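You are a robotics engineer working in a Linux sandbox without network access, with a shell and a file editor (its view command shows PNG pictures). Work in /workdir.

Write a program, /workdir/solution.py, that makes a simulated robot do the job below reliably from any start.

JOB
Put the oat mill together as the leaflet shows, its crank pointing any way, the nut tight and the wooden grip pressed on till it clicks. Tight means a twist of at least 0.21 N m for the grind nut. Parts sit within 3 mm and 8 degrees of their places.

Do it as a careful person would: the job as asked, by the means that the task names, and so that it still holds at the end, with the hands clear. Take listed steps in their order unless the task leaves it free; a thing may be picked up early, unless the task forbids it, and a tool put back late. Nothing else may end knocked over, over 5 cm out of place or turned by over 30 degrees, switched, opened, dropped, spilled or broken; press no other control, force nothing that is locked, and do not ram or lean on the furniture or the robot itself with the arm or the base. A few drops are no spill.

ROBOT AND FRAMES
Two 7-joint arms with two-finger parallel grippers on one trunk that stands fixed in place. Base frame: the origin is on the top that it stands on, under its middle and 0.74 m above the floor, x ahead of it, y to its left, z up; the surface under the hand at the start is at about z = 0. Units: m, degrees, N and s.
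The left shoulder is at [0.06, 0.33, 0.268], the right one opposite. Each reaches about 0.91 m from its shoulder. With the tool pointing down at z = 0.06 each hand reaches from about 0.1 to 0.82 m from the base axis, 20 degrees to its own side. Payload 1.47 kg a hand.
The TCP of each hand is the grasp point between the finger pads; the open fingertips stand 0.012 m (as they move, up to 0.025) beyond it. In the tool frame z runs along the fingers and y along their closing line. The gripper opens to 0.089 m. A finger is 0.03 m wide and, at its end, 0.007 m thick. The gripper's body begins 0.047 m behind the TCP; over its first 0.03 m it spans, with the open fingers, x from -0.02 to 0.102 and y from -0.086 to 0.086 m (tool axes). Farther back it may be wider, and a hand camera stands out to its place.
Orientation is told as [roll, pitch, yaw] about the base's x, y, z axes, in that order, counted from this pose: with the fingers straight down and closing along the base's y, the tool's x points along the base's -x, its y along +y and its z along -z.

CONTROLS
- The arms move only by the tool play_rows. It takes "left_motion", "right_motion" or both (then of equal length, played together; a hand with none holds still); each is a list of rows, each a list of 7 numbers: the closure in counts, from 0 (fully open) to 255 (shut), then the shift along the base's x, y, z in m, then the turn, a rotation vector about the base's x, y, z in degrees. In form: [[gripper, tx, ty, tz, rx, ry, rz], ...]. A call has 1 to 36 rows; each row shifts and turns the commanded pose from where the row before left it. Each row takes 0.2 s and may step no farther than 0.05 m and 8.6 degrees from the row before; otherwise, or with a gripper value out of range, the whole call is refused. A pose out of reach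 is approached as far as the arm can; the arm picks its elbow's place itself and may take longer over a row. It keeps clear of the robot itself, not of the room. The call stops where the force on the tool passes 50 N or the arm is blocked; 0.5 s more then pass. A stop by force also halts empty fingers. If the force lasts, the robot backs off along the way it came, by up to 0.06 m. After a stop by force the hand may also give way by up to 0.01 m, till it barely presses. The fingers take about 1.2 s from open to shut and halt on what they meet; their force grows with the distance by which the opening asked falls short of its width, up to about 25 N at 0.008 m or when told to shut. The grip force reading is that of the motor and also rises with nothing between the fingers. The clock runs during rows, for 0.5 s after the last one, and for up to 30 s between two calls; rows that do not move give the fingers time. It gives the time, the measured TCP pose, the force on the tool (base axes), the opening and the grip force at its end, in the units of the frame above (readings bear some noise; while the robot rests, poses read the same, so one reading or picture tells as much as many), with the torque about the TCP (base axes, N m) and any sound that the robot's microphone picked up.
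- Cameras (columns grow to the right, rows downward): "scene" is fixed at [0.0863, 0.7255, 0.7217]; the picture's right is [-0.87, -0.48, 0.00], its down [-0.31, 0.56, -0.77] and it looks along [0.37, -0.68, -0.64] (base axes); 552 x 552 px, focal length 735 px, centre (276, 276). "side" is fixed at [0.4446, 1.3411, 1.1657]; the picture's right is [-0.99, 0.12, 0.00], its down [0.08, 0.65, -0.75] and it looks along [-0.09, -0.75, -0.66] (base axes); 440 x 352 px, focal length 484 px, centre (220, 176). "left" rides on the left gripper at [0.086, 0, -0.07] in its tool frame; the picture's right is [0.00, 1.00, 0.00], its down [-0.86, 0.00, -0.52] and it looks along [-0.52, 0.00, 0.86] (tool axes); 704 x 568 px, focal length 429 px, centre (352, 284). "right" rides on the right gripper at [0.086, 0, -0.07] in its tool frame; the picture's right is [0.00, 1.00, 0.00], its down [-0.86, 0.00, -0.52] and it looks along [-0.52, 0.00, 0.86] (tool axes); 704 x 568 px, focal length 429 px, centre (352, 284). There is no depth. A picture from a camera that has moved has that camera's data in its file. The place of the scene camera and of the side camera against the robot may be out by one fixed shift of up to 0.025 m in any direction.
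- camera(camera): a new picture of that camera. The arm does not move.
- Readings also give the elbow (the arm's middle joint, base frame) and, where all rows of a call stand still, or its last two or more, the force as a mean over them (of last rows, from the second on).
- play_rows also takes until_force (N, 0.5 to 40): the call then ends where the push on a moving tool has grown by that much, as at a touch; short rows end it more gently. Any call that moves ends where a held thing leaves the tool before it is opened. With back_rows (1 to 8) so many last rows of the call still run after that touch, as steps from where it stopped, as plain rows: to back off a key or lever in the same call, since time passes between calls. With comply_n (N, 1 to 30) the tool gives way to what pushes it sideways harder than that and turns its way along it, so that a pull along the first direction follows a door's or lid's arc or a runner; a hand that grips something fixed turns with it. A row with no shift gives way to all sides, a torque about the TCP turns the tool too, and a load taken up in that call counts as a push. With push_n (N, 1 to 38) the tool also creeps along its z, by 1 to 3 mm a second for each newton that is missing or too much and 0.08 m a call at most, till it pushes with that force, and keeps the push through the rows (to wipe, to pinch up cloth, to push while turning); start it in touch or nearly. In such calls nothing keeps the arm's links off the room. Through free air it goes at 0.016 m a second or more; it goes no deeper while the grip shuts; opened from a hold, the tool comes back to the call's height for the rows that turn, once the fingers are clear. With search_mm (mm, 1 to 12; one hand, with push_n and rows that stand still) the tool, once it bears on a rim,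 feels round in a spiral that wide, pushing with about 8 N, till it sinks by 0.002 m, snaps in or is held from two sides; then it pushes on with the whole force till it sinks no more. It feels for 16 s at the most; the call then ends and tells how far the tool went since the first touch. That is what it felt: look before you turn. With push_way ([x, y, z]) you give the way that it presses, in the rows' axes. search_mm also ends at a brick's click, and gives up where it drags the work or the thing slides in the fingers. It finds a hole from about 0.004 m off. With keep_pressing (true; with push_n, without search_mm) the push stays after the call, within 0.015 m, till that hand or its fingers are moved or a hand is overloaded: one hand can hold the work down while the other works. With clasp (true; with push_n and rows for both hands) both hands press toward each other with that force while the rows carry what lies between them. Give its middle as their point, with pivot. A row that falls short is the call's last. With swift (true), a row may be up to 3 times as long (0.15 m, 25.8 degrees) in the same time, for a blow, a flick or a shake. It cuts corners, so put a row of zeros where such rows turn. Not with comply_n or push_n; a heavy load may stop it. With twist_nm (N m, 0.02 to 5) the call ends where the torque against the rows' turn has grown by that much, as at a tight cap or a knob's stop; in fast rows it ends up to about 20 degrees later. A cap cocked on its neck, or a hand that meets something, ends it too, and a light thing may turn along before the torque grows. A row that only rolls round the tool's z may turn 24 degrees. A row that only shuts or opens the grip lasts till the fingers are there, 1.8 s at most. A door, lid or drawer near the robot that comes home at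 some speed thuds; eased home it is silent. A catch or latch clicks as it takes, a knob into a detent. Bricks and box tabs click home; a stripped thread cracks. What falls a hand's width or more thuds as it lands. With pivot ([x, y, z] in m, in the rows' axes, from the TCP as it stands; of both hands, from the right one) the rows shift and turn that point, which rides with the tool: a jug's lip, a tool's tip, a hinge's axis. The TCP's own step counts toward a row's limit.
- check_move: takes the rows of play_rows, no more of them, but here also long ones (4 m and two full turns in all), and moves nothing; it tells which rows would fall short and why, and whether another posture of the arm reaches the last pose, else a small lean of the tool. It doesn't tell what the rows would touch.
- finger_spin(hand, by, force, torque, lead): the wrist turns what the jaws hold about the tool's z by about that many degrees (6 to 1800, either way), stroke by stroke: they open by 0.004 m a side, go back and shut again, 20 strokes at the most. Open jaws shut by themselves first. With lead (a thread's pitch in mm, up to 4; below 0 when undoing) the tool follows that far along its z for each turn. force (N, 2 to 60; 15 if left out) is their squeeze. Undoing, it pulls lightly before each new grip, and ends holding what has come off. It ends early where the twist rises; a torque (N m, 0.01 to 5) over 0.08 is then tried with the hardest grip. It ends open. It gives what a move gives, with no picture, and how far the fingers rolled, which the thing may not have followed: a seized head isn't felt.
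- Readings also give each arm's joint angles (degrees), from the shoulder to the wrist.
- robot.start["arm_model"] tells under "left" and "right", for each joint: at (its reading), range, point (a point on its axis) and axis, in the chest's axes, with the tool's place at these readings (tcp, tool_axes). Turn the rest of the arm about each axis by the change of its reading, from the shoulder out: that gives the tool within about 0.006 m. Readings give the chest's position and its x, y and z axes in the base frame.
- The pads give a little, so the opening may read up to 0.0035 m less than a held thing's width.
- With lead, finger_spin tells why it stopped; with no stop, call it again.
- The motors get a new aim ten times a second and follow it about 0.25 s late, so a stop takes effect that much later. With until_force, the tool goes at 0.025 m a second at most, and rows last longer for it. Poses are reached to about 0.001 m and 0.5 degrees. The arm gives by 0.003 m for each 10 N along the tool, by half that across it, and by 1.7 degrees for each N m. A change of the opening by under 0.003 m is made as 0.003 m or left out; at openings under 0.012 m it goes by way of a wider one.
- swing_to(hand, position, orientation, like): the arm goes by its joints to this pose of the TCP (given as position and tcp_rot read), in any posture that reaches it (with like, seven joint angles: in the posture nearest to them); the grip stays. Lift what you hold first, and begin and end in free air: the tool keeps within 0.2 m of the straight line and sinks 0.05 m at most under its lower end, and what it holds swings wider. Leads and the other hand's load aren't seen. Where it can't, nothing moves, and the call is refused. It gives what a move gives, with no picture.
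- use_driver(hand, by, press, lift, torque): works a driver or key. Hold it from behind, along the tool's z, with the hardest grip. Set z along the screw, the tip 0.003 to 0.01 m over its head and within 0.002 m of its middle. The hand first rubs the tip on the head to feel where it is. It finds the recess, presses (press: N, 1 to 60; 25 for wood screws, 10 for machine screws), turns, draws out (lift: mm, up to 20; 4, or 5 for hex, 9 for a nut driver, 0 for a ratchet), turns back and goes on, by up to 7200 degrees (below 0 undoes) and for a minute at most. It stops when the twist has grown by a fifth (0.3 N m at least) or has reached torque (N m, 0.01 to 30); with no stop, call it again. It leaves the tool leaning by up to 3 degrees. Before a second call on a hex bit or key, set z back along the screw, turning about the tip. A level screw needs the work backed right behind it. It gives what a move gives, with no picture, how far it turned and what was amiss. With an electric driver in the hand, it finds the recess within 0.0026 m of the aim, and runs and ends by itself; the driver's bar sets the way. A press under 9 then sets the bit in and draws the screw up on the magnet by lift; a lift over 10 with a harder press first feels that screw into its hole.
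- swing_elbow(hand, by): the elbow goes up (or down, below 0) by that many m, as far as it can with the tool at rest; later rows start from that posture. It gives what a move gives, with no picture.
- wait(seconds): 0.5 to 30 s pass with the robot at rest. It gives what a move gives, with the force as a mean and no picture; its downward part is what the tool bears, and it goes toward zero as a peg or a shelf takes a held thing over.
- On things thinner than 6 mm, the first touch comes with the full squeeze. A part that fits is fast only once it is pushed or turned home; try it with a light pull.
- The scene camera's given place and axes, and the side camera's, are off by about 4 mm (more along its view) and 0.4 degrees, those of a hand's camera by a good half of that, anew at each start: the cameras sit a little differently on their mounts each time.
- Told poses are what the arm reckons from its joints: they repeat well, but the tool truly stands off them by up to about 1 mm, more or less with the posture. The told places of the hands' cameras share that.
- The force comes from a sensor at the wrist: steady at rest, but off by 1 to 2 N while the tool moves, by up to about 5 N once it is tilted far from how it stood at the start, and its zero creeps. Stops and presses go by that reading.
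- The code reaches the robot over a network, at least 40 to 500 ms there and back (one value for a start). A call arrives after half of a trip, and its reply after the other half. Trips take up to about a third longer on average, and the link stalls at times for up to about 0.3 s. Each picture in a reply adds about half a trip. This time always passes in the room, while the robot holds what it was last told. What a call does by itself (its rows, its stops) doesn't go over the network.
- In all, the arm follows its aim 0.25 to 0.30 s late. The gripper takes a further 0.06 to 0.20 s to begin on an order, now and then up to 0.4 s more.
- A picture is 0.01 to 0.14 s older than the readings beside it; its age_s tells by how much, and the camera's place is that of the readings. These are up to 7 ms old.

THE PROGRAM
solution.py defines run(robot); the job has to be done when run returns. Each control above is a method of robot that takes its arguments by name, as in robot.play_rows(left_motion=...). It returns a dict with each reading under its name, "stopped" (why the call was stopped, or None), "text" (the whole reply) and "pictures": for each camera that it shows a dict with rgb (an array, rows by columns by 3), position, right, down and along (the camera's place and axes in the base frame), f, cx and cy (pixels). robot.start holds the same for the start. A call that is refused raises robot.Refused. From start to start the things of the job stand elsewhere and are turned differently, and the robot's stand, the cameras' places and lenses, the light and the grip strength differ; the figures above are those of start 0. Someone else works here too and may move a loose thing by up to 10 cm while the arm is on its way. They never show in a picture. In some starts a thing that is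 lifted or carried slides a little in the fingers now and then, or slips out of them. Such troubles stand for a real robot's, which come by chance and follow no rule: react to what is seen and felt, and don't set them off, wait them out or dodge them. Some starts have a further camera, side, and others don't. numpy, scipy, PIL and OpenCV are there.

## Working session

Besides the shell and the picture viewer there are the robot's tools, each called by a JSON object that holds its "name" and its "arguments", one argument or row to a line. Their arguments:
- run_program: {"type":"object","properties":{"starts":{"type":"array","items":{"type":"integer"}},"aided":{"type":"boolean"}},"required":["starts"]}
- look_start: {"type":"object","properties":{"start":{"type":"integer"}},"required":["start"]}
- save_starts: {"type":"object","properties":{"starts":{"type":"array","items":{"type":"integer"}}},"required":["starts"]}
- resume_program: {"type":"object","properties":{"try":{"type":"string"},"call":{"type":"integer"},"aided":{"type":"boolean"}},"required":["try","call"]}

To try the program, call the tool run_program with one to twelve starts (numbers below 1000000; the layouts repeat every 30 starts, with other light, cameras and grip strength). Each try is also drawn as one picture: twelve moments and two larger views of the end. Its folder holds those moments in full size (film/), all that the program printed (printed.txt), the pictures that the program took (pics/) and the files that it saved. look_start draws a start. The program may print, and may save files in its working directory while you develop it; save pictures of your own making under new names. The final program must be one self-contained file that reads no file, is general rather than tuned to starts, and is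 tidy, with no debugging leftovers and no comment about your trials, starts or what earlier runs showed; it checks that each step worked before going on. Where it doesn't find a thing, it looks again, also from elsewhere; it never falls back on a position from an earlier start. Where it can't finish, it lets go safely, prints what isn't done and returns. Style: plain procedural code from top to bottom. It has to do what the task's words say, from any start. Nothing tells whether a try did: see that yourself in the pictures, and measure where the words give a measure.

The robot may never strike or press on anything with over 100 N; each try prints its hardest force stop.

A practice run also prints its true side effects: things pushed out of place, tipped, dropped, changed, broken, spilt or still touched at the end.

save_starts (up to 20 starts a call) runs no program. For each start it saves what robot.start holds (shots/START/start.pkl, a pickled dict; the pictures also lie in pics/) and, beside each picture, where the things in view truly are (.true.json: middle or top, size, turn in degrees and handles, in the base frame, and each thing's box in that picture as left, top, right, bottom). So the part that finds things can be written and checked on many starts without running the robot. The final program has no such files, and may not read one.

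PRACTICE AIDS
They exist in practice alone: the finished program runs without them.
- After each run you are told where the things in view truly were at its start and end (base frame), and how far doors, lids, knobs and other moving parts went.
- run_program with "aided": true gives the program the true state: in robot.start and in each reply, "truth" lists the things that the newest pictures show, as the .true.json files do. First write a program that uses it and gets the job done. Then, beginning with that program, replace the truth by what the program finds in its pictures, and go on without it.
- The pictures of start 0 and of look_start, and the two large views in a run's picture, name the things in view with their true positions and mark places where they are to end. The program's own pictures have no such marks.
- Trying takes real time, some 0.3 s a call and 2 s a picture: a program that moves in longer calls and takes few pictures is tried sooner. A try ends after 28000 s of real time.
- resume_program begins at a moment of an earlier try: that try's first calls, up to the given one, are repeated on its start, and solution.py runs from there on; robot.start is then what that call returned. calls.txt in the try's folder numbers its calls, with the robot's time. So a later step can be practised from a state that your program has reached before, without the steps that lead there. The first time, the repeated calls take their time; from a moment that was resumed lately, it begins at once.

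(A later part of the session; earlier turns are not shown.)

```bash
cd /workdir && cat src/p6_job.py
```

```text
# ---------------------------------------------------------------- putting the parts on

NUT_TWIST = 0.28
NUT_LEAD = 0.00125


def target_of(name):
    """The part whose top a part goes over, and the height at which they meet."""
    if name in ("runner", "hopper", "crank"):
        return "sleeve", 0.141
    return {"pan": ("stand", 0.056), "grip": ("crank", 0.153)}.get(name, ("stand", SHAFT_TIP))


def aim_for(world, name, pictures):
    """The point, and for a square the turn, at which the held part has to enter."""
    target, _ = target_of(name)
    body = {"form": PARTS[target]["form"], "pose": world["poses"][target], "pictures": pictures,
            "firm": stiffness((0.002, 0.002, 0.0005), (0.02, 0.02, 3))}
    if target == "sleeve":
        body["form"] = SLEEVE_TOP
        body["pose"] = best_spin(world, "sleeve", pictures, body["pose"])
    elif target == "crank":
        rotations = np.array([turn(EZ, yaw) for yaw in range(0, 360, 2)])
        support = merit(world, "crank", pictures, np.tile(body["pose"][0], (180, 1)), rotations, 0.0015)
        body["pose"] = body["pose"][0], rotations[np.argmax(support)]
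    elif name != "pan":
        body["form"] = SHAFT
    fit(world, [body], [0.002, 0.0015, 0.001, 0.0007])
    support = edge_support(world, pictures, body["form"], body["pose"][0][None], body["pose"][1][None], 0.0004)[0][0]
    log("  aim", target, round(support, 2), body["pose"][0] * 1000, (body["pose"][0] - world["poses"][target][0]) * 1000, round(heading(body["pose"][1][:, 0]), 1), round(heading(world["poses"][target][1][:, 0]), 1))  #DBG
    show(world, pictures, body["form"], body["pose"], name + "_aim")  #DBG
    world["poses"][target] = body["pose"][0] * (1, 1, 0) + EZ * world["poses"][target][0][2], body["pose"][1]
    point = compose(body["pose"], (CRANK_PIN, np.eye(3)))[0] if target == "crank" else body["pose"][0]
    return point * (1, 1, 0), heading(body["pose"][1][:, 0])


def fitting_route(world, name, yaw):
    """The tool's poses for two looks at the mill, over it and at the seat."""
    seat = seat_of(world, name, yaw)
    high = tool_for(world, shifted(seat, EZ * (SHAFT_TIP + 0.014 - seat[0][2])))
    back, side = unit(high[1][:, 0] * (-1, -1, 0)) * (PARTS[name]["radius"] + 0.028), high[1][:, 1] * 0.033
    down, lean = tool_for(world, seat), present_hold(world)[0][1]
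    looking = high[0], turn(high[1][:, 1], (12 - lean) * (lean < -7)) @ high[1]
    return [shifted(looking, back + side), shifted(looking, back - side), high, shifted(down, (high[0] - down[0]) / 2), down]


def go_to_mill(robot, world, name):
    """Carries the held part over the mill and measures both; gives the part's pose at the height of the table."""
    hand = world["held"]["hand"]
    for _ in range(4):
        square = target_of(name)[0] == "sleeve"
        yaws = heading(world["poses"]["sleeve"][1][:, 0]) + np.arange(0, 360, 90) if square else np.arange(0, 360, 15)
        routes, solids = [fitting_route(world, name, yaw) for yaw in yaws], solids_of(world, name)
        room = np.min([room_for([route[k] for route in routes], hand_spheres(width_of(name) + 0.006), solids)
                       for k in range(5)], 0)
        log("  fitting room", room.max().round(4), "lean", round(present_hold(world)[0][1], 1))  #DBG
        fine = np.flatnonzero(room > 0.0005)
        index = go(robot, world, hand, [routes[k] for k in fine], np.maximum(0.004 - room[fine], 0) * 300,
                   loaded_hand(world), solids) if len(fine) else None
        if index is None:
            raise Trouble("the %s can't be put on with this hold" % PARTS[name]["title"])
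        route, yaw = routes[fine[index]], yaws[fine[index]]
        check_hold(world)
        if not can_follow(robot, world, hand, *route[1:]):
            continue
        pictures = [take_picture(robot, world, hand)]
        move(robot, world, hand, route[1], 0.02)
        check_hold(world)
        pictures.append(take_picture(robot, world, hand))
        before, seat = world["held"]["pose"], seat_of(world, name)[0]
        look_in_hand(world, pictures)
        slid = difference(world["held"]["pose"], before)
        for picture in pictures:
            picture["hidden by"] = placed(PARTS[name]["solids"], compose(picture["tool"], world["held"]["pose"]), 0.002) + stack_solids(world)
        moved = look_at_mill(world, pictures)
        if moved is None:
            raise Trouble("the mill is not where it was")
        if moved < 0.012 and np.linalg.norm(slid * (1, 1, 1, 0.06, 0.06, 0.06)) < 0.006:
            point, facing = aim_for(world, name, pictures)
            if square:
                yaw = facing + 90 * round(wrap(heading(held_pose(world)[1][:, 0]) - facing) / 90)
            if np.linalg.norm((point - seat)[:2]) < 0.015:
                return point, turn(EZ, yaw)
    raise Trouble("the %s can't be lined up" % PARTS[name]["title"])


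def feel_in(robot, world, hand):
    """Lets the tool feel for the hole."""
    play(robot, world, hand, [[world["closure"][hand], 0, 0, 0, 0, 0, 0]] * 2, push_n=8, search_mm=3.5, push_way=[0, 0, -1])
    log("    SEARCH", [l for l in world["reading"]["text"].split("\n") if not l.startswith(("left", "chest", "right", "t:"))], held_pose(world)[0] * 1000)  #DBG
    check_hold(world)


def height_of_held(world):
    return held_pose(world)[0][2]


def enter(robot, world, name, aim):
    """Brings the held part's hole onto what goes into it; tells whether it has gone in."""
    hand, entry = world["held"]["hand"], target_of(name)[1]
    move(robot, world, hand, tool_for(world, shifted(aim, EZ * (SHAFT_TIP + 0.012))), 0.02)
    if entry < SHAFT_TIP and name != "grip":
        move(robot, world, hand, tool_for(world, shifted(aim, EZ * (SHAFT_TIP + 0.005))))
        if lower(robot, world, hand, height_of_held(world) - entry - 0.006, 0.004, 5):
            return False
    move(robot, world, hand, tool_for(world, shifted(aim, EZ * (entry + 0.003))), 0.012)
    for depth, force in ((0.011, 3.5), (0.008, 6)):
        if not lower(robot, world, hand, depth, 0.001, force) or height_of_held(world) < entry - 0.0055:
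            return True
    feel_in(robot, world, hand)
    return height_of_held(world) < entry - 0.004


def slide_home(robot, world, name):
    """Lowers a part that has gone in till it rests; tells whether that is at its seat."""
    hand, seat = world["held"]["hand"], PARTS[name]["seat"]
    for attempt in range(4):
        if attempt == 2:
            feel_in(robot, world, hand)
        if height_of_held(world) > seat + 0.006:
            lower(robot, world, hand, height_of_held(world) - seat - 0.004, 0.003, 7)
        if height_of_held(world) < seat + 0.008:
            lower(robot, world, hand, max(height_of_held(world) - seat + 0.003, 0.002), 0.001, 3.5)
        if height_of_held(world) < seat + (0.005 if attempt else 0.0022):
            return True
    return False


def tighten(robot, world, hand):
    """Turns the nut, which is on the shaft and between the fingers, till it is tight."""
    start, nut = world["aim"][hand], world["poses"]["nut"]
    for _ in range(6):
        take_reply(world, robot.finger_spin(hand=hand, by=720, force=15, torque=NUT_TWIST, lead=NUT_LEAD * 1000))
        raw(world, "spin")  #DBG
        world["aim"][hand], world["closure"][hand] = tool_pose(world, hand), closure_for(opening_of(world, hand))
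        position, R = world["aim"][hand]
        world["poses"]["nut"] = shifted(nut, EZ * (position[2] - start[0][2]))
        stop, above = world["reading"]["stopped"] or "", world["poses"]["nut"][0][2] - PARTS["nut"]["seat"]
        log("  spin", stop, world["reading"]["fingers rolled"], position * 1000, R[:, 2], round(above * 1000, 1), world["heard"])  #DBG
        if stop or above < -0.008:
            break
        move(robot, world, hand, (position, upright_to(-R[:, 2]).T @ R))
    rise(robot, world, hand, 0.05)
    look_at(world, "nut", [take_picture(robot, world, hand)])
    if "torque asked for" not in stop or not is_seated(world, "nut"):
        raise Trouble("the grind nut is not tight")
    world["fast"].add("nut")


def has_clicked(world):
    return any(sound in world["heard"] for sound in ("snap", "click"))


def press_home(robot, world):
    """Presses the grip, which sits on its pin, with shut fingertips till it clicks."""
    top = world["poses"]["grip"][0] + EZ * (PARTS["grip"]["height"] + fingertip(0))
    routes = [[(top + EZ * up, tool_rotation(yaw)) for up in (0.035, 0)] for yaw in range(0, 360, 15)]
    for hand in sorted(HANDS, key=lambda hand: hand in world["parked"]):
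        park(robot, world, other_hand(hand))
        if go(robot, world, hand, routes, np.zeros(len(routes)), OPEN_HAND, solids_of(world)) is not None:
            break
    else:
        raise Trouble("the wooden grip is out of reach")
    if look_at(world, "grip", [take_picture(robot, world, hand)]) < FAINT or not has_gone_in(world, "grip"):
        world["last seen"]["grip"] = world["poses"].pop("grip")[0]
        raise Trouble("the wooden grip is not on its pin")
    set_fingers(robot, world, hand, 0)
    top = world["poses"]["grip"][0] + EZ * (PARTS["grip"]["height"] + fingertip(0))
    move(robot, world, hand, (top + EZ * 0.007, world["aim"][hand][1]), 0.01)
    rest = force_on(world, hand)
    if lower(robot, world, hand, 0.014, 0.001, 3):
        for _ in range(16):
            push = force_on(world, hand) - rest
            log("  press", push, tool_pose(world, hand)[0] * 1000, world["heard"])  #DBG
            if has_clicked(world) or push[2] > 42:
                world["fast"].add("grip")
                break
            move(robot, world, hand, shifted(world["aim"][hand], push * (0.0004, 0.0004, 0) - 0.003 * EZ), 0.0012)
    rise(robot, world, hand, 0.08)
    set_fingers(robot, world, hand, FULL_OPENING)
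    if look_at(world, "grip", [take_picture(robot, world, hand)]) < FAINT or not is_seated(world, "grip"):
        world["fast"].discard("grip")
    if "grip" not in world["fast"]:
        raise Trouble("the wooden grip has not clicked")


def put_on(robot, world, name):
    hand = world["held"]["hand"]
    for _ in range(3):
        aim = go_to_mill(robot, world, name)
        world["heard"] = ""
        if enter(robot, world, name, aim):
            if name == "nut":
                lower(robot, world, hand, 0.006, 0.001, 3)
                world["poses"]["nut"], world["held"] = held_pose(world), None
                dump(world, "nut_on")  #DBG
                return tighten(robot, world, hand)
            if slide_home(robot, world, name) or name == "grip":
                let_go(robot, world, SHAFT_TIP + 0.025 - PARTS[name]["seat"])
                if look_at(world, name, [take_picture(robot, world, hand)]) < FAINT:
                    find_again(robot, world, name)
                return
        world["held"]["sure"] = False
        rise(robot, world, hand, SHAFT_TIP + 0.015 - height_of_held(world))
    raise Trouble("the %s does not go on" % PARTS[name]["title"])


def is_seated(world, name):
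    position, R = world["poses"][name]
    return on_shaft(world, name) and abs(position[2] - PARTS[name]["seat"]) < 0.003 and R[2, 2] > 0.99


def has_gone_in(world, name):
    """Whether a part needs no more carrying."""
    if name in ("nut", "grip"):
        return on_shaft(world, name) and world["poses"][name][0][2] < target_of(name)[1] - 0.003
    return is_seated(world, name)


def free_hands(robot, world):
    """After a mishap: puts down what is still held, and takes the hands up."""
    held = world["held"]
    if held and is_holding(world):
        try:
            rise(robot, world, held["hand"], max(SHAFT_TIP + 0.015 - height_of_held(world), 0))
            set_down(robot, world)
        except Trouble as trouble:
            print("Mishap:", trouble)
    if world["held"] and not is_holding(world):
        world["last seen"][held["name"]] = held_pose(world)[0]
        del world["poses"][held["name"]]
        world["held"] = None
        set_fingers(robot, world, held["hand"], gape_for(held["name"]))
    for hand in HANDS:
        height = tool_pose(world, hand)[0][2]
        if world["held"] is None and height < 0.2:
            rise(robot, world, hand, 0.22 - height)


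def advance(robot, world, name):
    """Does the next thing that a part needs; tells whether it is finished."""
    if world["held"]:
        put_on(robot, world, name)
    elif name not in world["poses"]:
        find_again(robot, world, name)
    elif not has_gone_in(world, name) or name == "nut" and name not in world["fast"]:
        hand, grasp = reach_round(robot, world, name) or (None, None)
        if hand and name == "nut" and has_gone_in(world, name):
            tighten(robot, world, hand)
        elif hand and has_gone_in(world, name):
            rise(robot, world, hand, SHAFT_TIP + 0.025 - PARTS[name]["seat"])
        elif hand:
            pick_up(robot, world, name, hand)
            if not grasp["direct"]:
                set_down(robot, world)
    elif name == "grip" and name not in world["fast"]:
        press_home(robot, world)
    else:
        return True
    return False


def fit_part(robot, world, name):
    """Gets one part into its place, taking up the thread again after a mishap."""
    mishaps = []
    for _ in range(48):
        try:
            if advance(robot, world, name):
                world["mill"].append(name)
                world["barred"], world["misses"] = {hand: [] for hand in HANDS}, []
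                world["poses"][name] = seat_of(world, name, heading(world["poses"][name][1][:, 0]))
                return
        except (Trouble, robot.Refused) as trouble:
            mishaps.append(str(trouble))
            if mishaps.count(str(trouble)) > 6:
                raise Trouble(str(trouble))
            print("Mishap:", trouble)
            log("MISHAP", trouble)  #DBG
            free_hands(robot, world)
            world["mishaps"] = world.get("mishaps", 0) + 1; dump(world, "mishap%d" % world["mishaps"])  #DBG
    raise Trouble("the %s is not in its place" % PARTS[name]["title"])


def dump(world, tag):  #DBG
    log("DUMP", tag, "t", world["reading"]["t"])  #DBG
    pickle.dump(dict(world, evidence=[], reading={k: v for k, v in world["reading"].items() if k != "pictures"}), open("world_%s.pkl" % tag, "wb"))  #DBG


def run(robot):
    world = new_world(robot) if not RESUME else dict({"misses": []}, **pickle.loads(RESUME), resumed=True)  #DBG
    if RESUME: world["room"] = fixed_solids() + [s for s in world["room"] if not (s["round"] or s["centre"][2] < -0.4 or s["centre"][0] < -0.1)]  #DBG
    if "experiment" in globals(): return experiment(robot, world)  #DBG
    #REL world = new_world(robot)
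    try:
        if not RESUME: look_round(robot, world)  #DBG
        #REL look_round(robot, world)
        for name in ORDER:
            if name in world["mill"]: continue  #DBG
            log("=====", name, "t", world["reading"]["t"])  #DBG
            dump(world, name)  #DBG
            fit_part(robot, world, name)
        print("The oat mill is put together.")
    except Trouble as trouble:
        free_hands(robot, world)
        print("Stopped, as %s. Not done: %s." % (
            trouble, ", ".join(PARTS[name]["title"] for name in ORDER if name not in world["mill"])))
    if world["held"]:
        lower(robot, world, world["held"]["hand"], height_of_held(world), 0.004, 5)
        let_go(robot, world, 0.1)
    for hand in HANDS:
        park(robot, world, hand)


RESUME = None  #DBG
```

```bash
cd /workdir && grep -v "posture" runs/028_start8/log.txt | cut -c1-200 | head -130; cat runs/028_start8/printed.txt | head -40
```

```text
===== collar t 413.3
DUMP collar t 413.3
    fingers 0.0887 0 0.0884
  picture 43 right t 421.0 cpu 1 20:31:03
  look at collar 1.0 [ 169.4 -347.9    7.6] [-0.63 -0.01  0.78] -179.9 moved 1.8 ERR [-0.4  0.   0.1] tilt 38/40
 grasp collar right (330, -60, True) direct False 13.99 of 2 total 17.51 [  4. -62. -54. 169. -26.  88.  10.] 0.0887
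  picture 44 right t 431.6 cpu 1 20:31:11
  look at collar 0.75 [ 169.3 -348.     7.5] [-0.62  0.01  0.79] -179.9 moved 0.0 ERR [-0.4  0.   0.1] tilt 38/40
  look at collar 0.91 [ 172.2 -349.4    7.9] [-0.65 -0.01  0.76] -179.8 moved 3.0 ERR [ 2.2 -1.4  0.3] tilt 40/40
    move miss [-0.3  0.3 -0.2  0.3  0.2  0.2] None
  picture 45 right t 434.7 cpu 2 20:31:14
  look at collar 0.91 [ 172.2 -349.6    8. ] [-0.65 -0.03  0.76] -179.8 moved 0.3 ERR [ 2.3 -1.7  0.4] tilt 40/40
    move miss [-0.5 -0.2  0.5 -0.1 -0.  -0. ] None
    move miss [-0.4 -0.3 -0.1 -0.1  0.1 -0. ] None
    move miss [-0.2 -0.4  0.1 -0.1  0.1 -0. ] None
  picture 46 right t 441.4 cpu 2 20:31:19
  at grasp None 0.1 [-0.1 -0.5 -0.2]
    move miss [-0.2 -0.6  0.3 -0.2 -0.1 -0.1] None
    fingers 0.0887 0 0.0888
  picture 47 right t 453.9 cpu 3 20:31:29
  look at collar 0.93 [ 170.1 -347.2    7.6] [-0.62  0.    0.78] -179.7 moved 3.3 ERR [0.3 0.8 0.1] tilt 38/40
 grasp collar left (15, -60, True) direct False 13.82 of 2 total 17.22 [57. 42. 24. 84.  9. 50. 79.] 0.0887
  picture 48 left t 471.8 cpu 3 20:31:42
  look at collar 0.89 [ 170.4 -347.3    7.4] [-0.65  0.01  0.76] -179.7 moved 0.4 ERR [ 0.5  0.8 -0.2] tilt 40/40
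    move miss [ 0.8 -0.   0.8 -0.  -0.1 -0. ] None
  picture 49 left t 475.6 cpu 4 20:31:46
  look at collar 0.88 [ 170.3 -347.4    7.5] [-0.64  0.01  0.77] -179.7 moved 0.2 ERR [ 0.5  0.7 -0. ] tilt 39/40
    move miss [ 0.   1.7 10.3  0.2 -1.1  0.1] stopped in row 1 (left hand): the arm was blocked (arm near the robot's body); the command
  picture 50 left t 478.1 cpu 4 20:31:49
  at grasp stopped in row 1 (left hand): the arm was blocked (arm near the robot's body); the commanded pose is now the measured one 0.66 [0.2 1.2 0.2]
    move miss [ 0.8  0.3 -0.1  0.2 -1.1  0.2] None
    fingers 0.0887 0 0.0888
  picture 51 right t 494.7 cpu 5 20:32:01
  look at collar 1.0 [ 169.8 -347.9    7.6] [-0.62 -0.01  0.78] -179.7 moved 0.8 ERR [-0.   0.1  0.1] tilt 38/40
 grasp collar right (330, -60, True) direct False 13.99 of 1 total 21.42 [  5. -61. -54. 169. -26.  88.  10.] 0.0887
  picture 52 right t 505.5 cpu 6 20:32:10
  look at collar 0.85 [ 169.9 -347.8    5. ] [-0.63 -0.02  0.78] -179.7 moved 2.5 ERR [ 0.   0.2 -2.5] tilt 39/40
  picture 53 right t 514.4 cpu 6 20:32:18
  look at collar 0.93 [ 170.1 -347.     7.5] [-0.62 -0.    0.79] -179.7 moved 2.7 ERR [0.3 1.  0.1] tilt 38/40
 grasp collar right (330, -60, True) direct False 13.94 of 1 total 24.88 [  7. -62. -55. 169. -27.  89.  12.] 0.0887
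  picture 54 right t 523.3 cpu 7 20:32:25
  look at collar 0.83 [ 170.1 -347.     5. ] [-0.63 -0.01  0.78] -179.6 moved 2.6 ERR [ 0.3  0.9 -2.5] tilt 38/40
  picture 55 right t 532.1 cpu 8 20:32:32
  look at collar 0.93 [ 170.2 -347.2    7.5] [-0.62  0.01  0.79] -179.6 moved 2.5 ERR [0.4 0.9 0. ] tilt 38/40
 grasp collar left (15, -60, True) direct False 13.75 of 2 total 20.99 [56. 42. 26. 84.  9. 49. 78.] 0.0887
  picture 56 left t 554.7 cpu 10 20:32:50
  look at collar 0.89 [ 170.5 -347.3    7.6] [-0.65  0.01  0.76] -179.6 moved 0.3 ERR [ 0.6  0.7 -0. ] tilt 40/40
    move miss [ 0.8  2.4 13.   0.1  1.  -0.3] stopped in row 4 (left hand): the arm was blocked (arm near the robot's body); the command
  picture 57 left t 557.8 cpu 10 20:32:54
  look at collar 0.9 [ 170.5 -347.4    7.7] [-0.64  0.01  0.77] -179.6 moved 0.2 ERR [0.6 0.6 0.2] tilt 40/40
    move miss [ 0.9  0.5  0.6 -0.1  0.9 -0.3] None
    fingers 0.0887 0 0.0888
  picture 58 right t 573.4 cpu 11 20:33:04
  look at collar 1.01 [ 169.6 -347.8    7.5] [-0.62 -0.    0.78] -179.6 moved 0.9 ERR [-0.2  0.2  0.1] tilt 38/40
 grasp collar right (330, -60, True) direct False 13.97 of 1 total 29.42 [  5. -61. -54. 169. -26.  88.  10.] 0.0887
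  picture 59 right t 583.9 cpu 11 20:33:13
  look at collar 0.77 [ 169.9 -348.2    6.2] [-0.65  0.06  0.76] -179.6 moved 1.5 ERR [-0.   0.1 -1.4] tilt 40/40
  picture 60 right t 592.8 cpu 12 20:33:20
  look at collar 0.96 [ 170.  -347.3    7.5] [-0.62  0.01  0.78] -179.7 moved 1.6 ERR [0.2 0.7 0. ] tilt 38/40
 grasp collar left (15, -60, True) direct False 13.78 of 2 total 25.07 [56. 42. 25. 84.  9. 49. 78.] 0.0887
  picture 61 left t 615.3 cpu 14 20:33:37
  look at collar 0.89 [ 170.3 -347.4    7.4] [-0.65  0.01  0.76] -179.6 moved 0.4 ERR [ 0.4  0.6 -0.2] tilt 40/40
    move miss [ 0.5 -0.   0.3  0.1 -0.1  0. ] None
  picture 62 left t 619.2 cpu 14 20:33:40
  look at collar 0.93 [ 170.4 -347.5    7.6] [-0.64  0.01  0.77] -179.6 moved 0.2 ERR [0.5 0.5 0.1] tilt 40/40
    move miss [ 0.2  0.3  0.9  0.3 -0.1 -0.1] None
    move miss [-0.7 -0.2  0.4 -0.2  0.   0. ] None
    move miss [-1.2 -0.7 -0.  -0.1  0.  -0. ] None
  picture 63 left t 625.3 cpu 15 20:33:46
  at grasp None 0.31 [-0.1  1.3  0.5]
    move miss [  0.8 -10.7 -55.8  -0.2   0.    0. ] None
    fingers 0.0887 0 0.0888
  picture 64 right t 641.0 cpu 15 20:33:57
  look at collar 1.0 [ 169.9 -347.8    7.6] [-0.63 -0.    0.78] -179.6 moved 0.6 ERR [0.  0.2 0.1] tilt 38/40
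 push collar [ 0.1889 -0.3692  0.04  ] [ 0.1592 -0.2581  0.04  ] 9.633548746201663
    fingers 0 255 0.0
    move miss [-0.3  0.2  0.   0.2  0.2 -0.1] None
    move miss [ 0.2 -0.5 -0.1  0.1  0.   0. ] None
    move miss [ 0.5 -1.1  0.5  0.1 -0.1 -0.1] None
MISHAP the fingers can't get round the white collar
    move miss [ 0.5 -0.9  0.8  0.1 -0.1 -0.1] None
DUMP mishap1 t 673.6
    fingers 0.0887 0 0.0888
swing refused [ 142.   57. -130.  149.   21.  114.  149.] [ 130.   40. -110.  146.    6.  124.  127.]
swing refused [ 136.   49. -120.  148.   13.  119.  138.] [ 130.   40. -110.  146.    6.  124.  127.]
  picture 65 right t 686.9 cpu 18 20:34:34
  picture 66 right t 690.2 cpu 18 20:34:37
  picture 67 right t 693.6 cpu 18 20:34:40
  mill [(0.8, array([-0.9,  0.4, -0. ])), (0.7, array([-0.9,  0.4, -0. ]))]
    on shaft [(0.13, 144.0), (0.13, 148.8)]
find again collar right 0.86 (array([ 0.164, -0.347,  0.005]), array([-0.44, -0.02,  0.9 ])) ERR [ 0.6 -0.2  0.3] tilt 25/27
  picture 68 right t 699.8 cpu 20 20:34:46
  look at collar 0.98 [ 162.8 -346.7    5.3] [-0.43 -0.02  0.9 ] -180.0 moved 0.8 ERR [-0.1  0.1  0.4] tilt 25/27
 grasp collar right (0, -60, True) direct False 12.57 of 7 total 14.12 [-25. -36.  21. 167.   7.  82. -15.] 0.0887
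  picture 69 right t 715.0 cpu 24 20:35:01
  look at collar 0.76 [ 163.5 -347.1    4.6] [-0.53  0.01  0.85] -180.0 moved 1.0 ERR [ 0.2 -0.  -0.6] tilt 32/27
    move miss [ 1.  -0.1  0.6 -0.2  0.2  0. ] None
  picture 70 right t 718.2 cpu 25 20:35:04
  look at collar 0.87 [ 162.9 -347.1    3.6] [-0.43 -0.01  0.9 ] 180.0 moved 0.9 ERR [-0.  -0.1 -1.4] tilt 25/27
    move miss [ 1.  -0.2  0.9  0.1  0.1 -0.4] None
    move miss [ 0.8 -0.3 21.9  0.   0.2 -0.4] stopped in row 3 (right hand): the force on the tool changed by as much as was asked (hand
  picture 71 right t 722.8 cpu 26 20:35:09
  at grasp stopped in row 3 (right hand): the force on the tool changed by as much as was asked (hand on the robot's body); the commanded pose now lies on the row's line, as far along as the tool got 
    move miss [-0.8  0.3 -0.1 -0.   0.2 -0.2] None
    fingers 0.0887 0 0.0884
  picture 72 right t 735.6 cpu 26 20:35:18
  look at collar 1.0 [ 162.9 -346.8    5.3] [-0.43 -0.    0.9 ] 180.0 moved 2.3 ERR [-0.1  0.2  0.4] tilt 25/27
 grasp collar right (0, -60, True) direct False 12.49 of 8 total 18.1 [ -9. -34.   6. 167.   0.  81.  -6.] 0.0887
  picture 73 right t 751.6 cpu 31 20:35:34
  look at collar 0.76 [ 163.6 -347.     4.5] [-0.53  0.01  0.85] -179.9 moved 1.1 ERR [ 0.2  0.1 -0.7] tilt 31/27
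    move miss [ 1.1  0.1  0.6  0.1  0.1 -0.2] None
  picture 74 right t 754.8 cpu 31 20:35:37
  look at collar 0.88 [ 162.9 -347.     3.3] [-0.43 -0.    0.9 ] -180.0 moved 1.0 ERR [ 0.  -0.  -1.6] tilt 25/27
    move miss [ 0.8  0.1  0.8  0.   0.1 -0.3] None
    move miss [ 0.8 -0.  17.   0.   0.  -0.4] stopped in row 5 (right hand): the force on the tool changed by as much as was asked; the 
  picture 75 right t 759.6 cpu 32 20:35:41
  at grasp stopped in row 5 (right hand): the force on the tool changed by as much as was asked; the commanded pose now lies on the row's line, as far along as the tool got 0.58 [ 1.7 -1.1 -1.1]
    move miss [  0.9  -0.1 -59.9   0.    0.   -0.4] stopped in row 1 (right hand): the arm was blocked (hand on the robot's body); the command
    fingers 0.0887 0 0.0884
  picture 76 right t 769.7 cpu 33 20:35:49
  look at collar 1.0 [ 162.9 -346.8    5.4] [-0.44 -0.01  0.9 ] -180.0 moved 2.5 ERR [-0.1  0.2  0.5] tilt 26/27
 grasp collar right (165, 70, True) direct False 14.32 of 8 total 21.31 [ 104.  -38. -112.  142.  159.  -71.   27.] 0.0887
MISHAP the arm does not get over the white collar
DUMP mishap2 t 776.8
  picture 77 right t 787.2 cpu 39 20:36:06
  look at collar 1.0 [ 162.7 -347.     5.3] [-0.43 -0.    0.9 ] -180.0 moved 0.3 ERR [-0.3  0.   0.4] tilt 25/27
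 grasp collar right (165, 70, True) direct False 14.34 of 8 total 21.38 [  32.   32.  -59.  141. -162.  -70.  -37.] 0.0887
MISHAP the arm does not get over the white collar
DUMP mishap3 t 794.4
  picture 78 right t 805.6 cpu 45 20:36:24
Mishap: the fingers can't get round the white collar
Mishap: the arm does not get over the white collar
Mishap: the arm does not get over the white collar
Mishap: the arm does not get over the white collar
Mishap: the arm does not get over the white collar
Mishap: the arm does not get over the white collar
Mishap: the arm does not get over the white collar
Stopped, as the arm does not get over the white collar. Not done: white collar, grind nut, wooden grip.
```

```bash
cd /workdir && ls runs/028_start8 | head -80 | tr '\n' ' '; cat pic.py; python3 pic.py 28 43 64 68 71 75 76
```

```text
calls.txt film film.png log.txt o043_collar.jpg o044_collar.jpg o045_collar.jpg o046_collar_at.jpg o047_collar.jpg o048_collar.jpg o049_collar.jpg o050_collar_at.jpg o051_collar.jpg o052_collar.jpg o053_collar.jpg o054_collar.jpg o055_collar.jpg o056_collar.jpg o057_collar.jpg o058_collar.jpg o059_collar.jpg o060_collar.jpg o061_collar.jpg o062_collar.jpg o063_collar_at.jpg o064_collar.jpg o068_collar.jpg o069_collar.jpg o070_collar.jpg o071_collar_at.jpg o072_collar.jpg o073_collar.jpg o074_collar.jpg o075_collar_at.jpg o076_collar.jpg o077_collar.jpg o078_collar.jpg o079_collar.jpg o080_collar.jpg o081_collar_at.jpg o082_collar.jpg o083_collar.jpg o084_collar.jpg o085_collar.jpg o086_collar.jpg pics printed.txt raw.txt s043.pkl s044.pkl s045.pkl s046.pkl s047.pkl s048.pkl s049.pkl s050.pkl s051.pkl s052.pkl s053.pkl s054.pkl s055.pkl s056.pkl s057.pkl s058.pkl s059.pkl s060.pkl s061.pkl s062.pkl s063.pkl s064.pkl s065.pkl s066.pkl s067.pkl s068.pkl s069.pkl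 s070.pkl s071.pkl s072.pkl s073.pkl s074.pkl # pic.py RUN n n n : montage of saved pictures
import sys,glob,pickle,cv2,numpy as np
d=[x for x in glob.glob("/workdir/runs/%03d_*"%int(sys.argv[1].split(":")[0])) if ":" not in sys.argv[1] or x.endswith("start"+sys.argv[1].split(":")[1])][0]
ims=[]
for n in sys.argv[2:]:
    im=cv2.imdecode(pickle.load(open(d+'/s%03d.pkl'%int(n),'rb'))['rgb'],1)[:,:,::-1].copy()
    cv2.putText(im,n,(5,20),0,0.7,(0,0,255),2); ims.append(im)
c=2 if len(ims)<5 else 3
while len(ims)%c and len(ims)>1: ims.append(ims[0]*0)
im=np.vstack([np.hstack(ims[i:i+c]) for i in range(0,len(ims),c)])
if c==3: im=cv2.resize(im,None,fx=.67,fy=.67,interpolation=cv2.INTER_AREA)
cv2.imwrite('/workdir/v/a.png',im)
```

View /workdir/v/a.png

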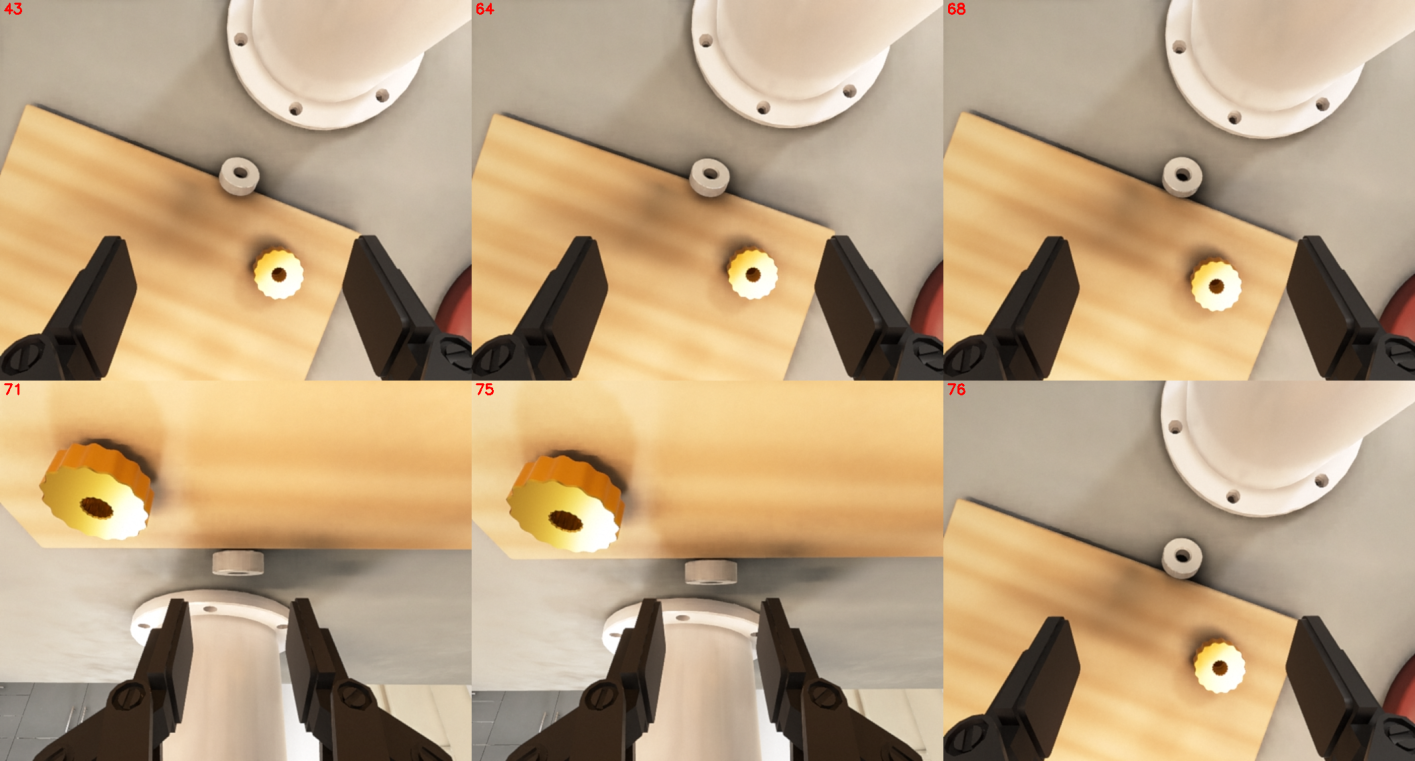

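```bash
cd /workdir && python3 pic.py 28 77 78 79 80 81 82; grep -v "posture" runs/028_start8/log.txt | cut -c1-200 | sed -n 128,150p; grep -n "stopped" runs/028_start8/raw.txt | cut -c1-260 | tail -20
```

```text
MISHAP the arm does not get over the white collar
DUMP mishap3 t 794.4
  picture 78 right t 805.6 cpu 45 20:36:24
  look at collar 1.0 [ 163.1 -347.     5.4] [-0.44 -0.    0.9 ] -180.0 moved 0.4 ERR [0.1 0.  0.4] tilt 26/27
 grasp collar right (0, -60, True) direct False 12.47 of 8 total 22.18 [-10. -35.   6. 167.   0.  81.  -6.] 0.0887
  picture 79 right t 821.7 cpu 50 20:36:40
  look at collar 0.77 [ 163.8 -347.1    4.7] [-0.53  0.01  0.85] -179.9 moved 1.0 ERR [ 0.4 -0.  -0.5] tilt 32/27
    move miss [0.9 0.7 0.7 0.1 0.1 0.1] None
  picture 80 right t 825.7 cpu 50 20:36:45
  look at collar 0.89 [ 163.1 -347.1    3.7] [-0.43 -0.01  0.9 ] -179.9 moved 0.8 ERR [ 0.2 -0.1 -1.2] tilt 25/27
    move miss [ 1.   0.3  0.3  0.3 -0.1 -0.1] None
    move miss [ 0.7 -0.2 20.4  0.3 -0.1 -0.2] stopped in row 4 (right hand): the force on the tool changed by as much as was asked (hand
  picture 81 right t 830.2 cpu 51 20:36:50
  at grasp stopped in row 4 (right hand): the force on the tool changed by as much as was asked (hand on the robot's body); the commanded pose now lies on the row's line, as far along as the tool got 
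    move miss [  0.9   0.2 -60.    0.3   0.   -0.1] stopped in row 1 (right hand): the arm was blocked (hand on the robot's body); the command
    fingers 0.0887 0 0.0888
  picture 82 right t 842.0 cpu 51 20:36:59
  look at collar 1.0 [ 162.9 -346.8    5.4] [-0.44 -0.01  0.9 ] -179.9 moved 1.8 ERR [-0.1  0.2  0.5] tilt 26/27
 grasp collar right (165, 70, True) direct False 14.33 of 8 total 22.32 [ 105.  -38. -113.  141.  160.  -71.   26.] 0.0887
MISHAP the arm does not get over the white collar
DUMP mishap4 t 849.0
  picture 83 right t 860.4 cpu 57 20:37:17
  look at collar 1.0 [ 162.8 -346.8    5.5] [-0.44 -0.02  0.9 ] -179.9 moved 0.2 ERR [-0.2  0.1  0.5] tilt 26/27
602:stopped in row 1 (left hand): the arm was blocked (arm near the robot's body); the commanded pose is now the measured one
1343:stopped in row 4 (left hand): the arm was blocked (arm near the robot's body); the commanded pose is now the measured one
2798:stopped in row 3 (right hand): the force on the tool changed by as much as was asked (hand on the robot's body); the commanded pose now lies on the row's line, as far along as the tool got
3121:stopped in row 5 (right hand): the force on the tool changed by as much as was asked; the commanded pose now lies on the row's line, as far along as the tool got
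3144:stopped in row 1 (right hand): the arm was blocked (hand on the robot's body); the commanded pose is now the measured one
3676:stopped in row 4 (right hand): the force on the tool changed by as much as was asked (hand on the robot's body); the commanded pose now lies on the row's line, as far along as the tool got
3699:stopped in row 1 (right hand): the arm was blocked (hand on the robot's body); the commanded pose is now the measured one
```

View /workdir/v/a.png

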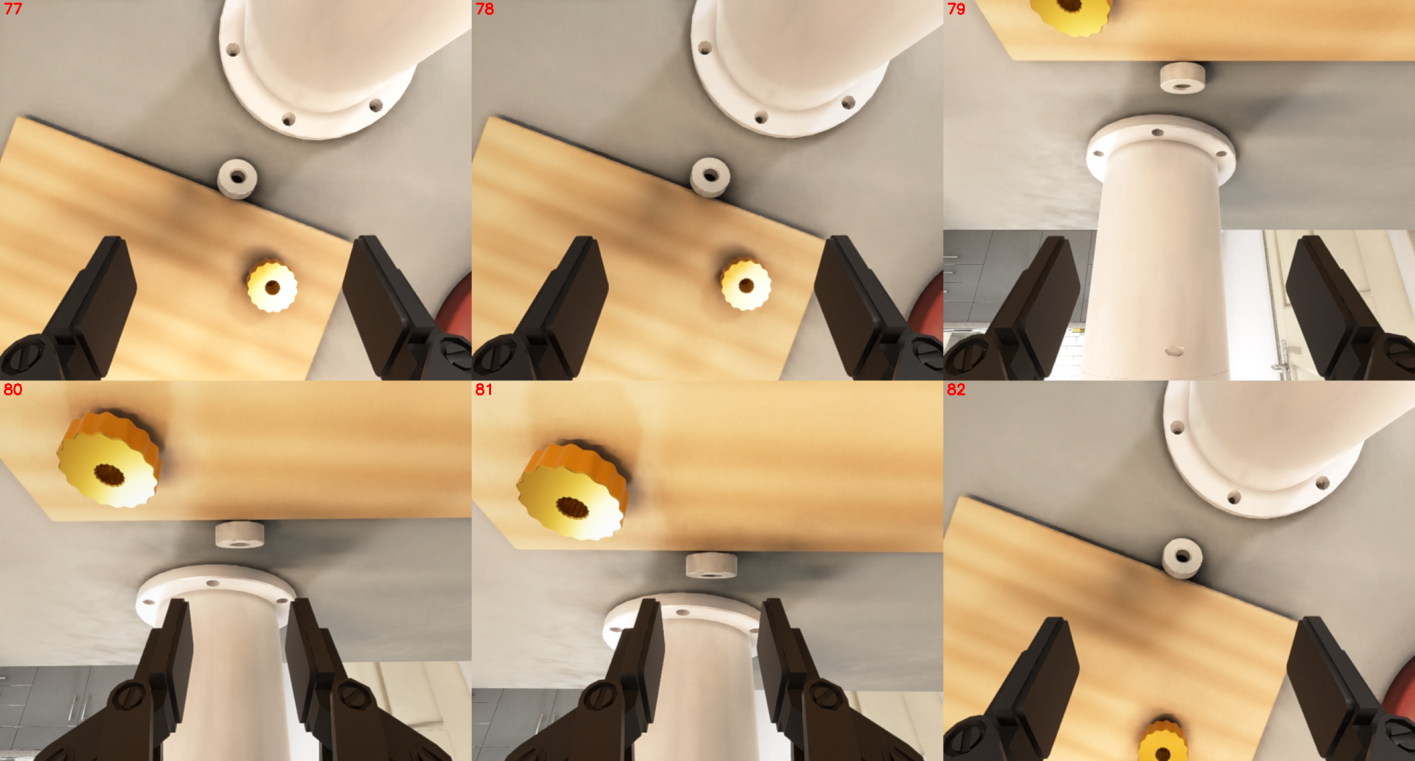

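```bash
cd /workdir && sed -n 3650,3760p runs/028_start8/raw.txt | grep -v "^left\|^chest" | cut -c1-220; ls runs/028_start8/film; cat off.py
```

```text
right joints allow a turn about the tool's z of: [20.0, 0.0]
stops so far: 4, the hardest at 50 N
----- [134, -6.477352904440562e-08, 1.6741890646709834e-05, -0.0038571065224219728, -1.1433651489029522e-15, -2.688143334007881e-16, 7.477215973052642e-16] 7 {'until_force': 6} 
t: 830.2
right_position: [0.1636, -0.3474, 0.0566]
right_tcp_rot: [-0.6, -24.5, -179.7]
right_force: [2.8, 0.3, -0.4]
right_torque: [0.2, 0.02, -0.18]
right_grip_width: 0.0428
right_grip_force: 1.2
right_joint angles: [-8.6, -37.4, 4.1, 178.9, 0.6, 62.8, -6.5]
right_elbow: [-0.074, -0.306, 0.5329]
right joints allow a turn about the tool's z of: [20.0, 0.0]
stops so far: 4, the hardest at 50 N
stopped in row 4 (right hand): the force on the tool changed by as much as was asked (hand on the robot's body); the commanded pose now lies on the row's line, as far along as the tool got
----- [134, 1.9821579922973952e-07, -5.183727375168701e-05, 0.01199988803521768, 7.527027899133371e-16, 1.8817569747833427e-16, -1.024345880029468e-15] 5 {} 
t: 831.8
right_position: [0.1638, -0.3473, 0.0566]
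right_tcp_rot: [-0.6, -24.6, -179.6]
right_force: [1.1, -0.6, -0.6]
right_torque: [0.17, 0.03, -0.12]
right_grip_width: 0.0424
right_grip_force: 0.8
right_joint angles: [-8.6, -37.2, 4.1, 178.8, 0.6, 62.8, -6.5]
right_elbow: [-0.0732, -0.3061, 0.533]
right joints allow a turn about the tool's z of: [20.0, 0.0]
stops so far: 5, the hardest at 50 N
stopped in row 1 (right hand): the arm was blocked (hand on the robot's body); the commanded pose is now the measured one
----- swing [ 0.4 -0.3 -0.2  1.   2.7  0.5] 
t: 833.4
right_position: [0.2357, -0.3413, 0.0717]
right_tcp_rot: [5.3, -14.5, 152.6]
right_force: [0.7, -1.0, -0.1]
right_torque: [0.15, 0.09, -0.05]
right_grip_width: 0.0424
right_grip_force: 0.1
right_joint angles: [-16.3, -32.5, 14.4, 172.1, 9.9, 55.5, 14.9]
right_elbow: [-0.046, -0.2852, 0.5419]
stops so far: 5, the hardest at 50 N
----- swing [ 0.3  0.3 -0.2 -1.2  0.5  1.4] 
t: 835.9
right_position: [0.2633, -0.3512, 0.1006]
right_tcp_rot: [12.8, 3.7, 87.5]
right_force: [0.2, -1.2, 0.0]
right_torque: [0.17, 0.02, -0.06]
right_grip_width: 0.0424
right_grip_force: 0.2
right_joint angles: [-23.3, -35.0, 23.2, 167.1, 10.3, 58.9, 81.1]
right_elbow: [-0.0499, -0.26, 0.5359]
stops so far: 5, the hardest at 50 N
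----- swing [-0.2 -0.4 -0.1 -2.4 -3.6  1. ] 
t: 838.2
right_position: [0.2851, -0.3579, 0.1286]
right_tcp_rot: [-3.8, 13.5, 20.4]
right_force: [0.5, -1.1, 0.0]
right_torque: [0.16, 0.07, -0.06]
right_grip_width: 0.0424
right_grip_force: 0.1
right_joint angles: [-31.0, -38.1, 32.6, 162.3, 11.3, 62.4, 146.8]
right_elbow: [-0.0512, -0.231, 0.526]
00_413s.png
01_435s.png
02_485s.png
03_510s.png
04_567s.png
05_599s.png
06_669s.png
07_705s.png
08_783s.png
09_826s.png
10_921s.png
11_921s.png
import sys,glob,pickle
import os
FILES=[f for f in ('p0_head.py','p1_arm.py','p2_shapes.py','p3_vision.py','p4_find.py','p5_handle.py','p6_job.py') if os.path.exists('/workdir/src/'+f)]
src=''.join(open('/workdir/src/'+f).read() for f in FILES)
open('/tmp/all_src.py','w').write(src)
exec(compile(src,'/tmp/all_src.py','exec'))
from mont import mont
def log(*a): print(*a)
np.set_printoptions(precision=4,suppress=True,linewidth=200)
def LP(f):
    p=pickle.load(open(f,'rb')); q=new_picture(p,p['hand'],p['tool'],p['opening']); q['truth']=p['truth']; q['raw']=p['rgb']; q['name']=f; return q
def draw(world,pic,form,pose,im=None,M=None,col=(255,0,0)):
    s=project_shape(world,pic,form,pose[0][None],pose[1][None])
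    M=np.array([[1,0,0],[0,1,0.]]) if M is None else M
    for p,ww,nn in zip(s['pixels'][0],s['weights'][0],s['normals'][0]):
        if ww>0.05:
            q=M@[*p,1];t=np.array([nn[1],-nn[0]])*1.5*max(1,M[0,0]**.5)
            cv2.line(im,tuple(((q-t)*16).astype(int).tolist()),tuple(((q+t)*16).astype(int).tolist()),col,1,cv2.LINE_AA,4)
def overlay(world,pic,form,pose,half=None,size=400,others=()):
    s=project_shape(world,pic,form,pose[0][None],pose[1][None])
    px=s['pixels'][0][s['all'][0]>0]
    lo,hi=px.min(0),px.max(0);c=(lo+hi)/2;half=half or max(hi-lo)/2*1.25+8
    k=size/(2*half)
    M=np.array([[k,0,-k*(c[0]-half)],[0,k,-k*(c[1]-half)]])
    im=cv2.warpAffine(pic['raw'][:,:,::-1],M,(size,size),flags=cv2.INTER_CUBIC)
    draw(world,pic,form,pose,im,M)
    for f,p in others: draw(world,pic,f,p,im,M,(0,200,0))
    return im
SURVEYS=['runs/006_start12','runs/006_start23','runs/007_start20']+sorted(glob.glob('runs/008_*'))
def truth_of(pics):
    T={}
    for p in pics:
        for t in p['truth'] or []: T[t['name']+(str(len(t['size'])and t['foot_top_z'][1]>0.02) if 'board' in t['name'] else '')]=t
    return T
def LS(run,n):
    d=glob.glob('/workdir/runs/%03d_*'%run)[0] if isinstance(run,int) else '/workdir/runs/%03d_start%d'%run if isinstance(run,tuple) else run
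    p=pickle.load(open(d+'/s%03d.pkl'%n,'rb')); p['rgb']=cv2.imdecode(p['rgb'],1)
    q=new_picture(p,p['hand'],p['tool'],p['opening']); q['raw']=p['rgb']; q['id']=n
    return q,p['world']
```

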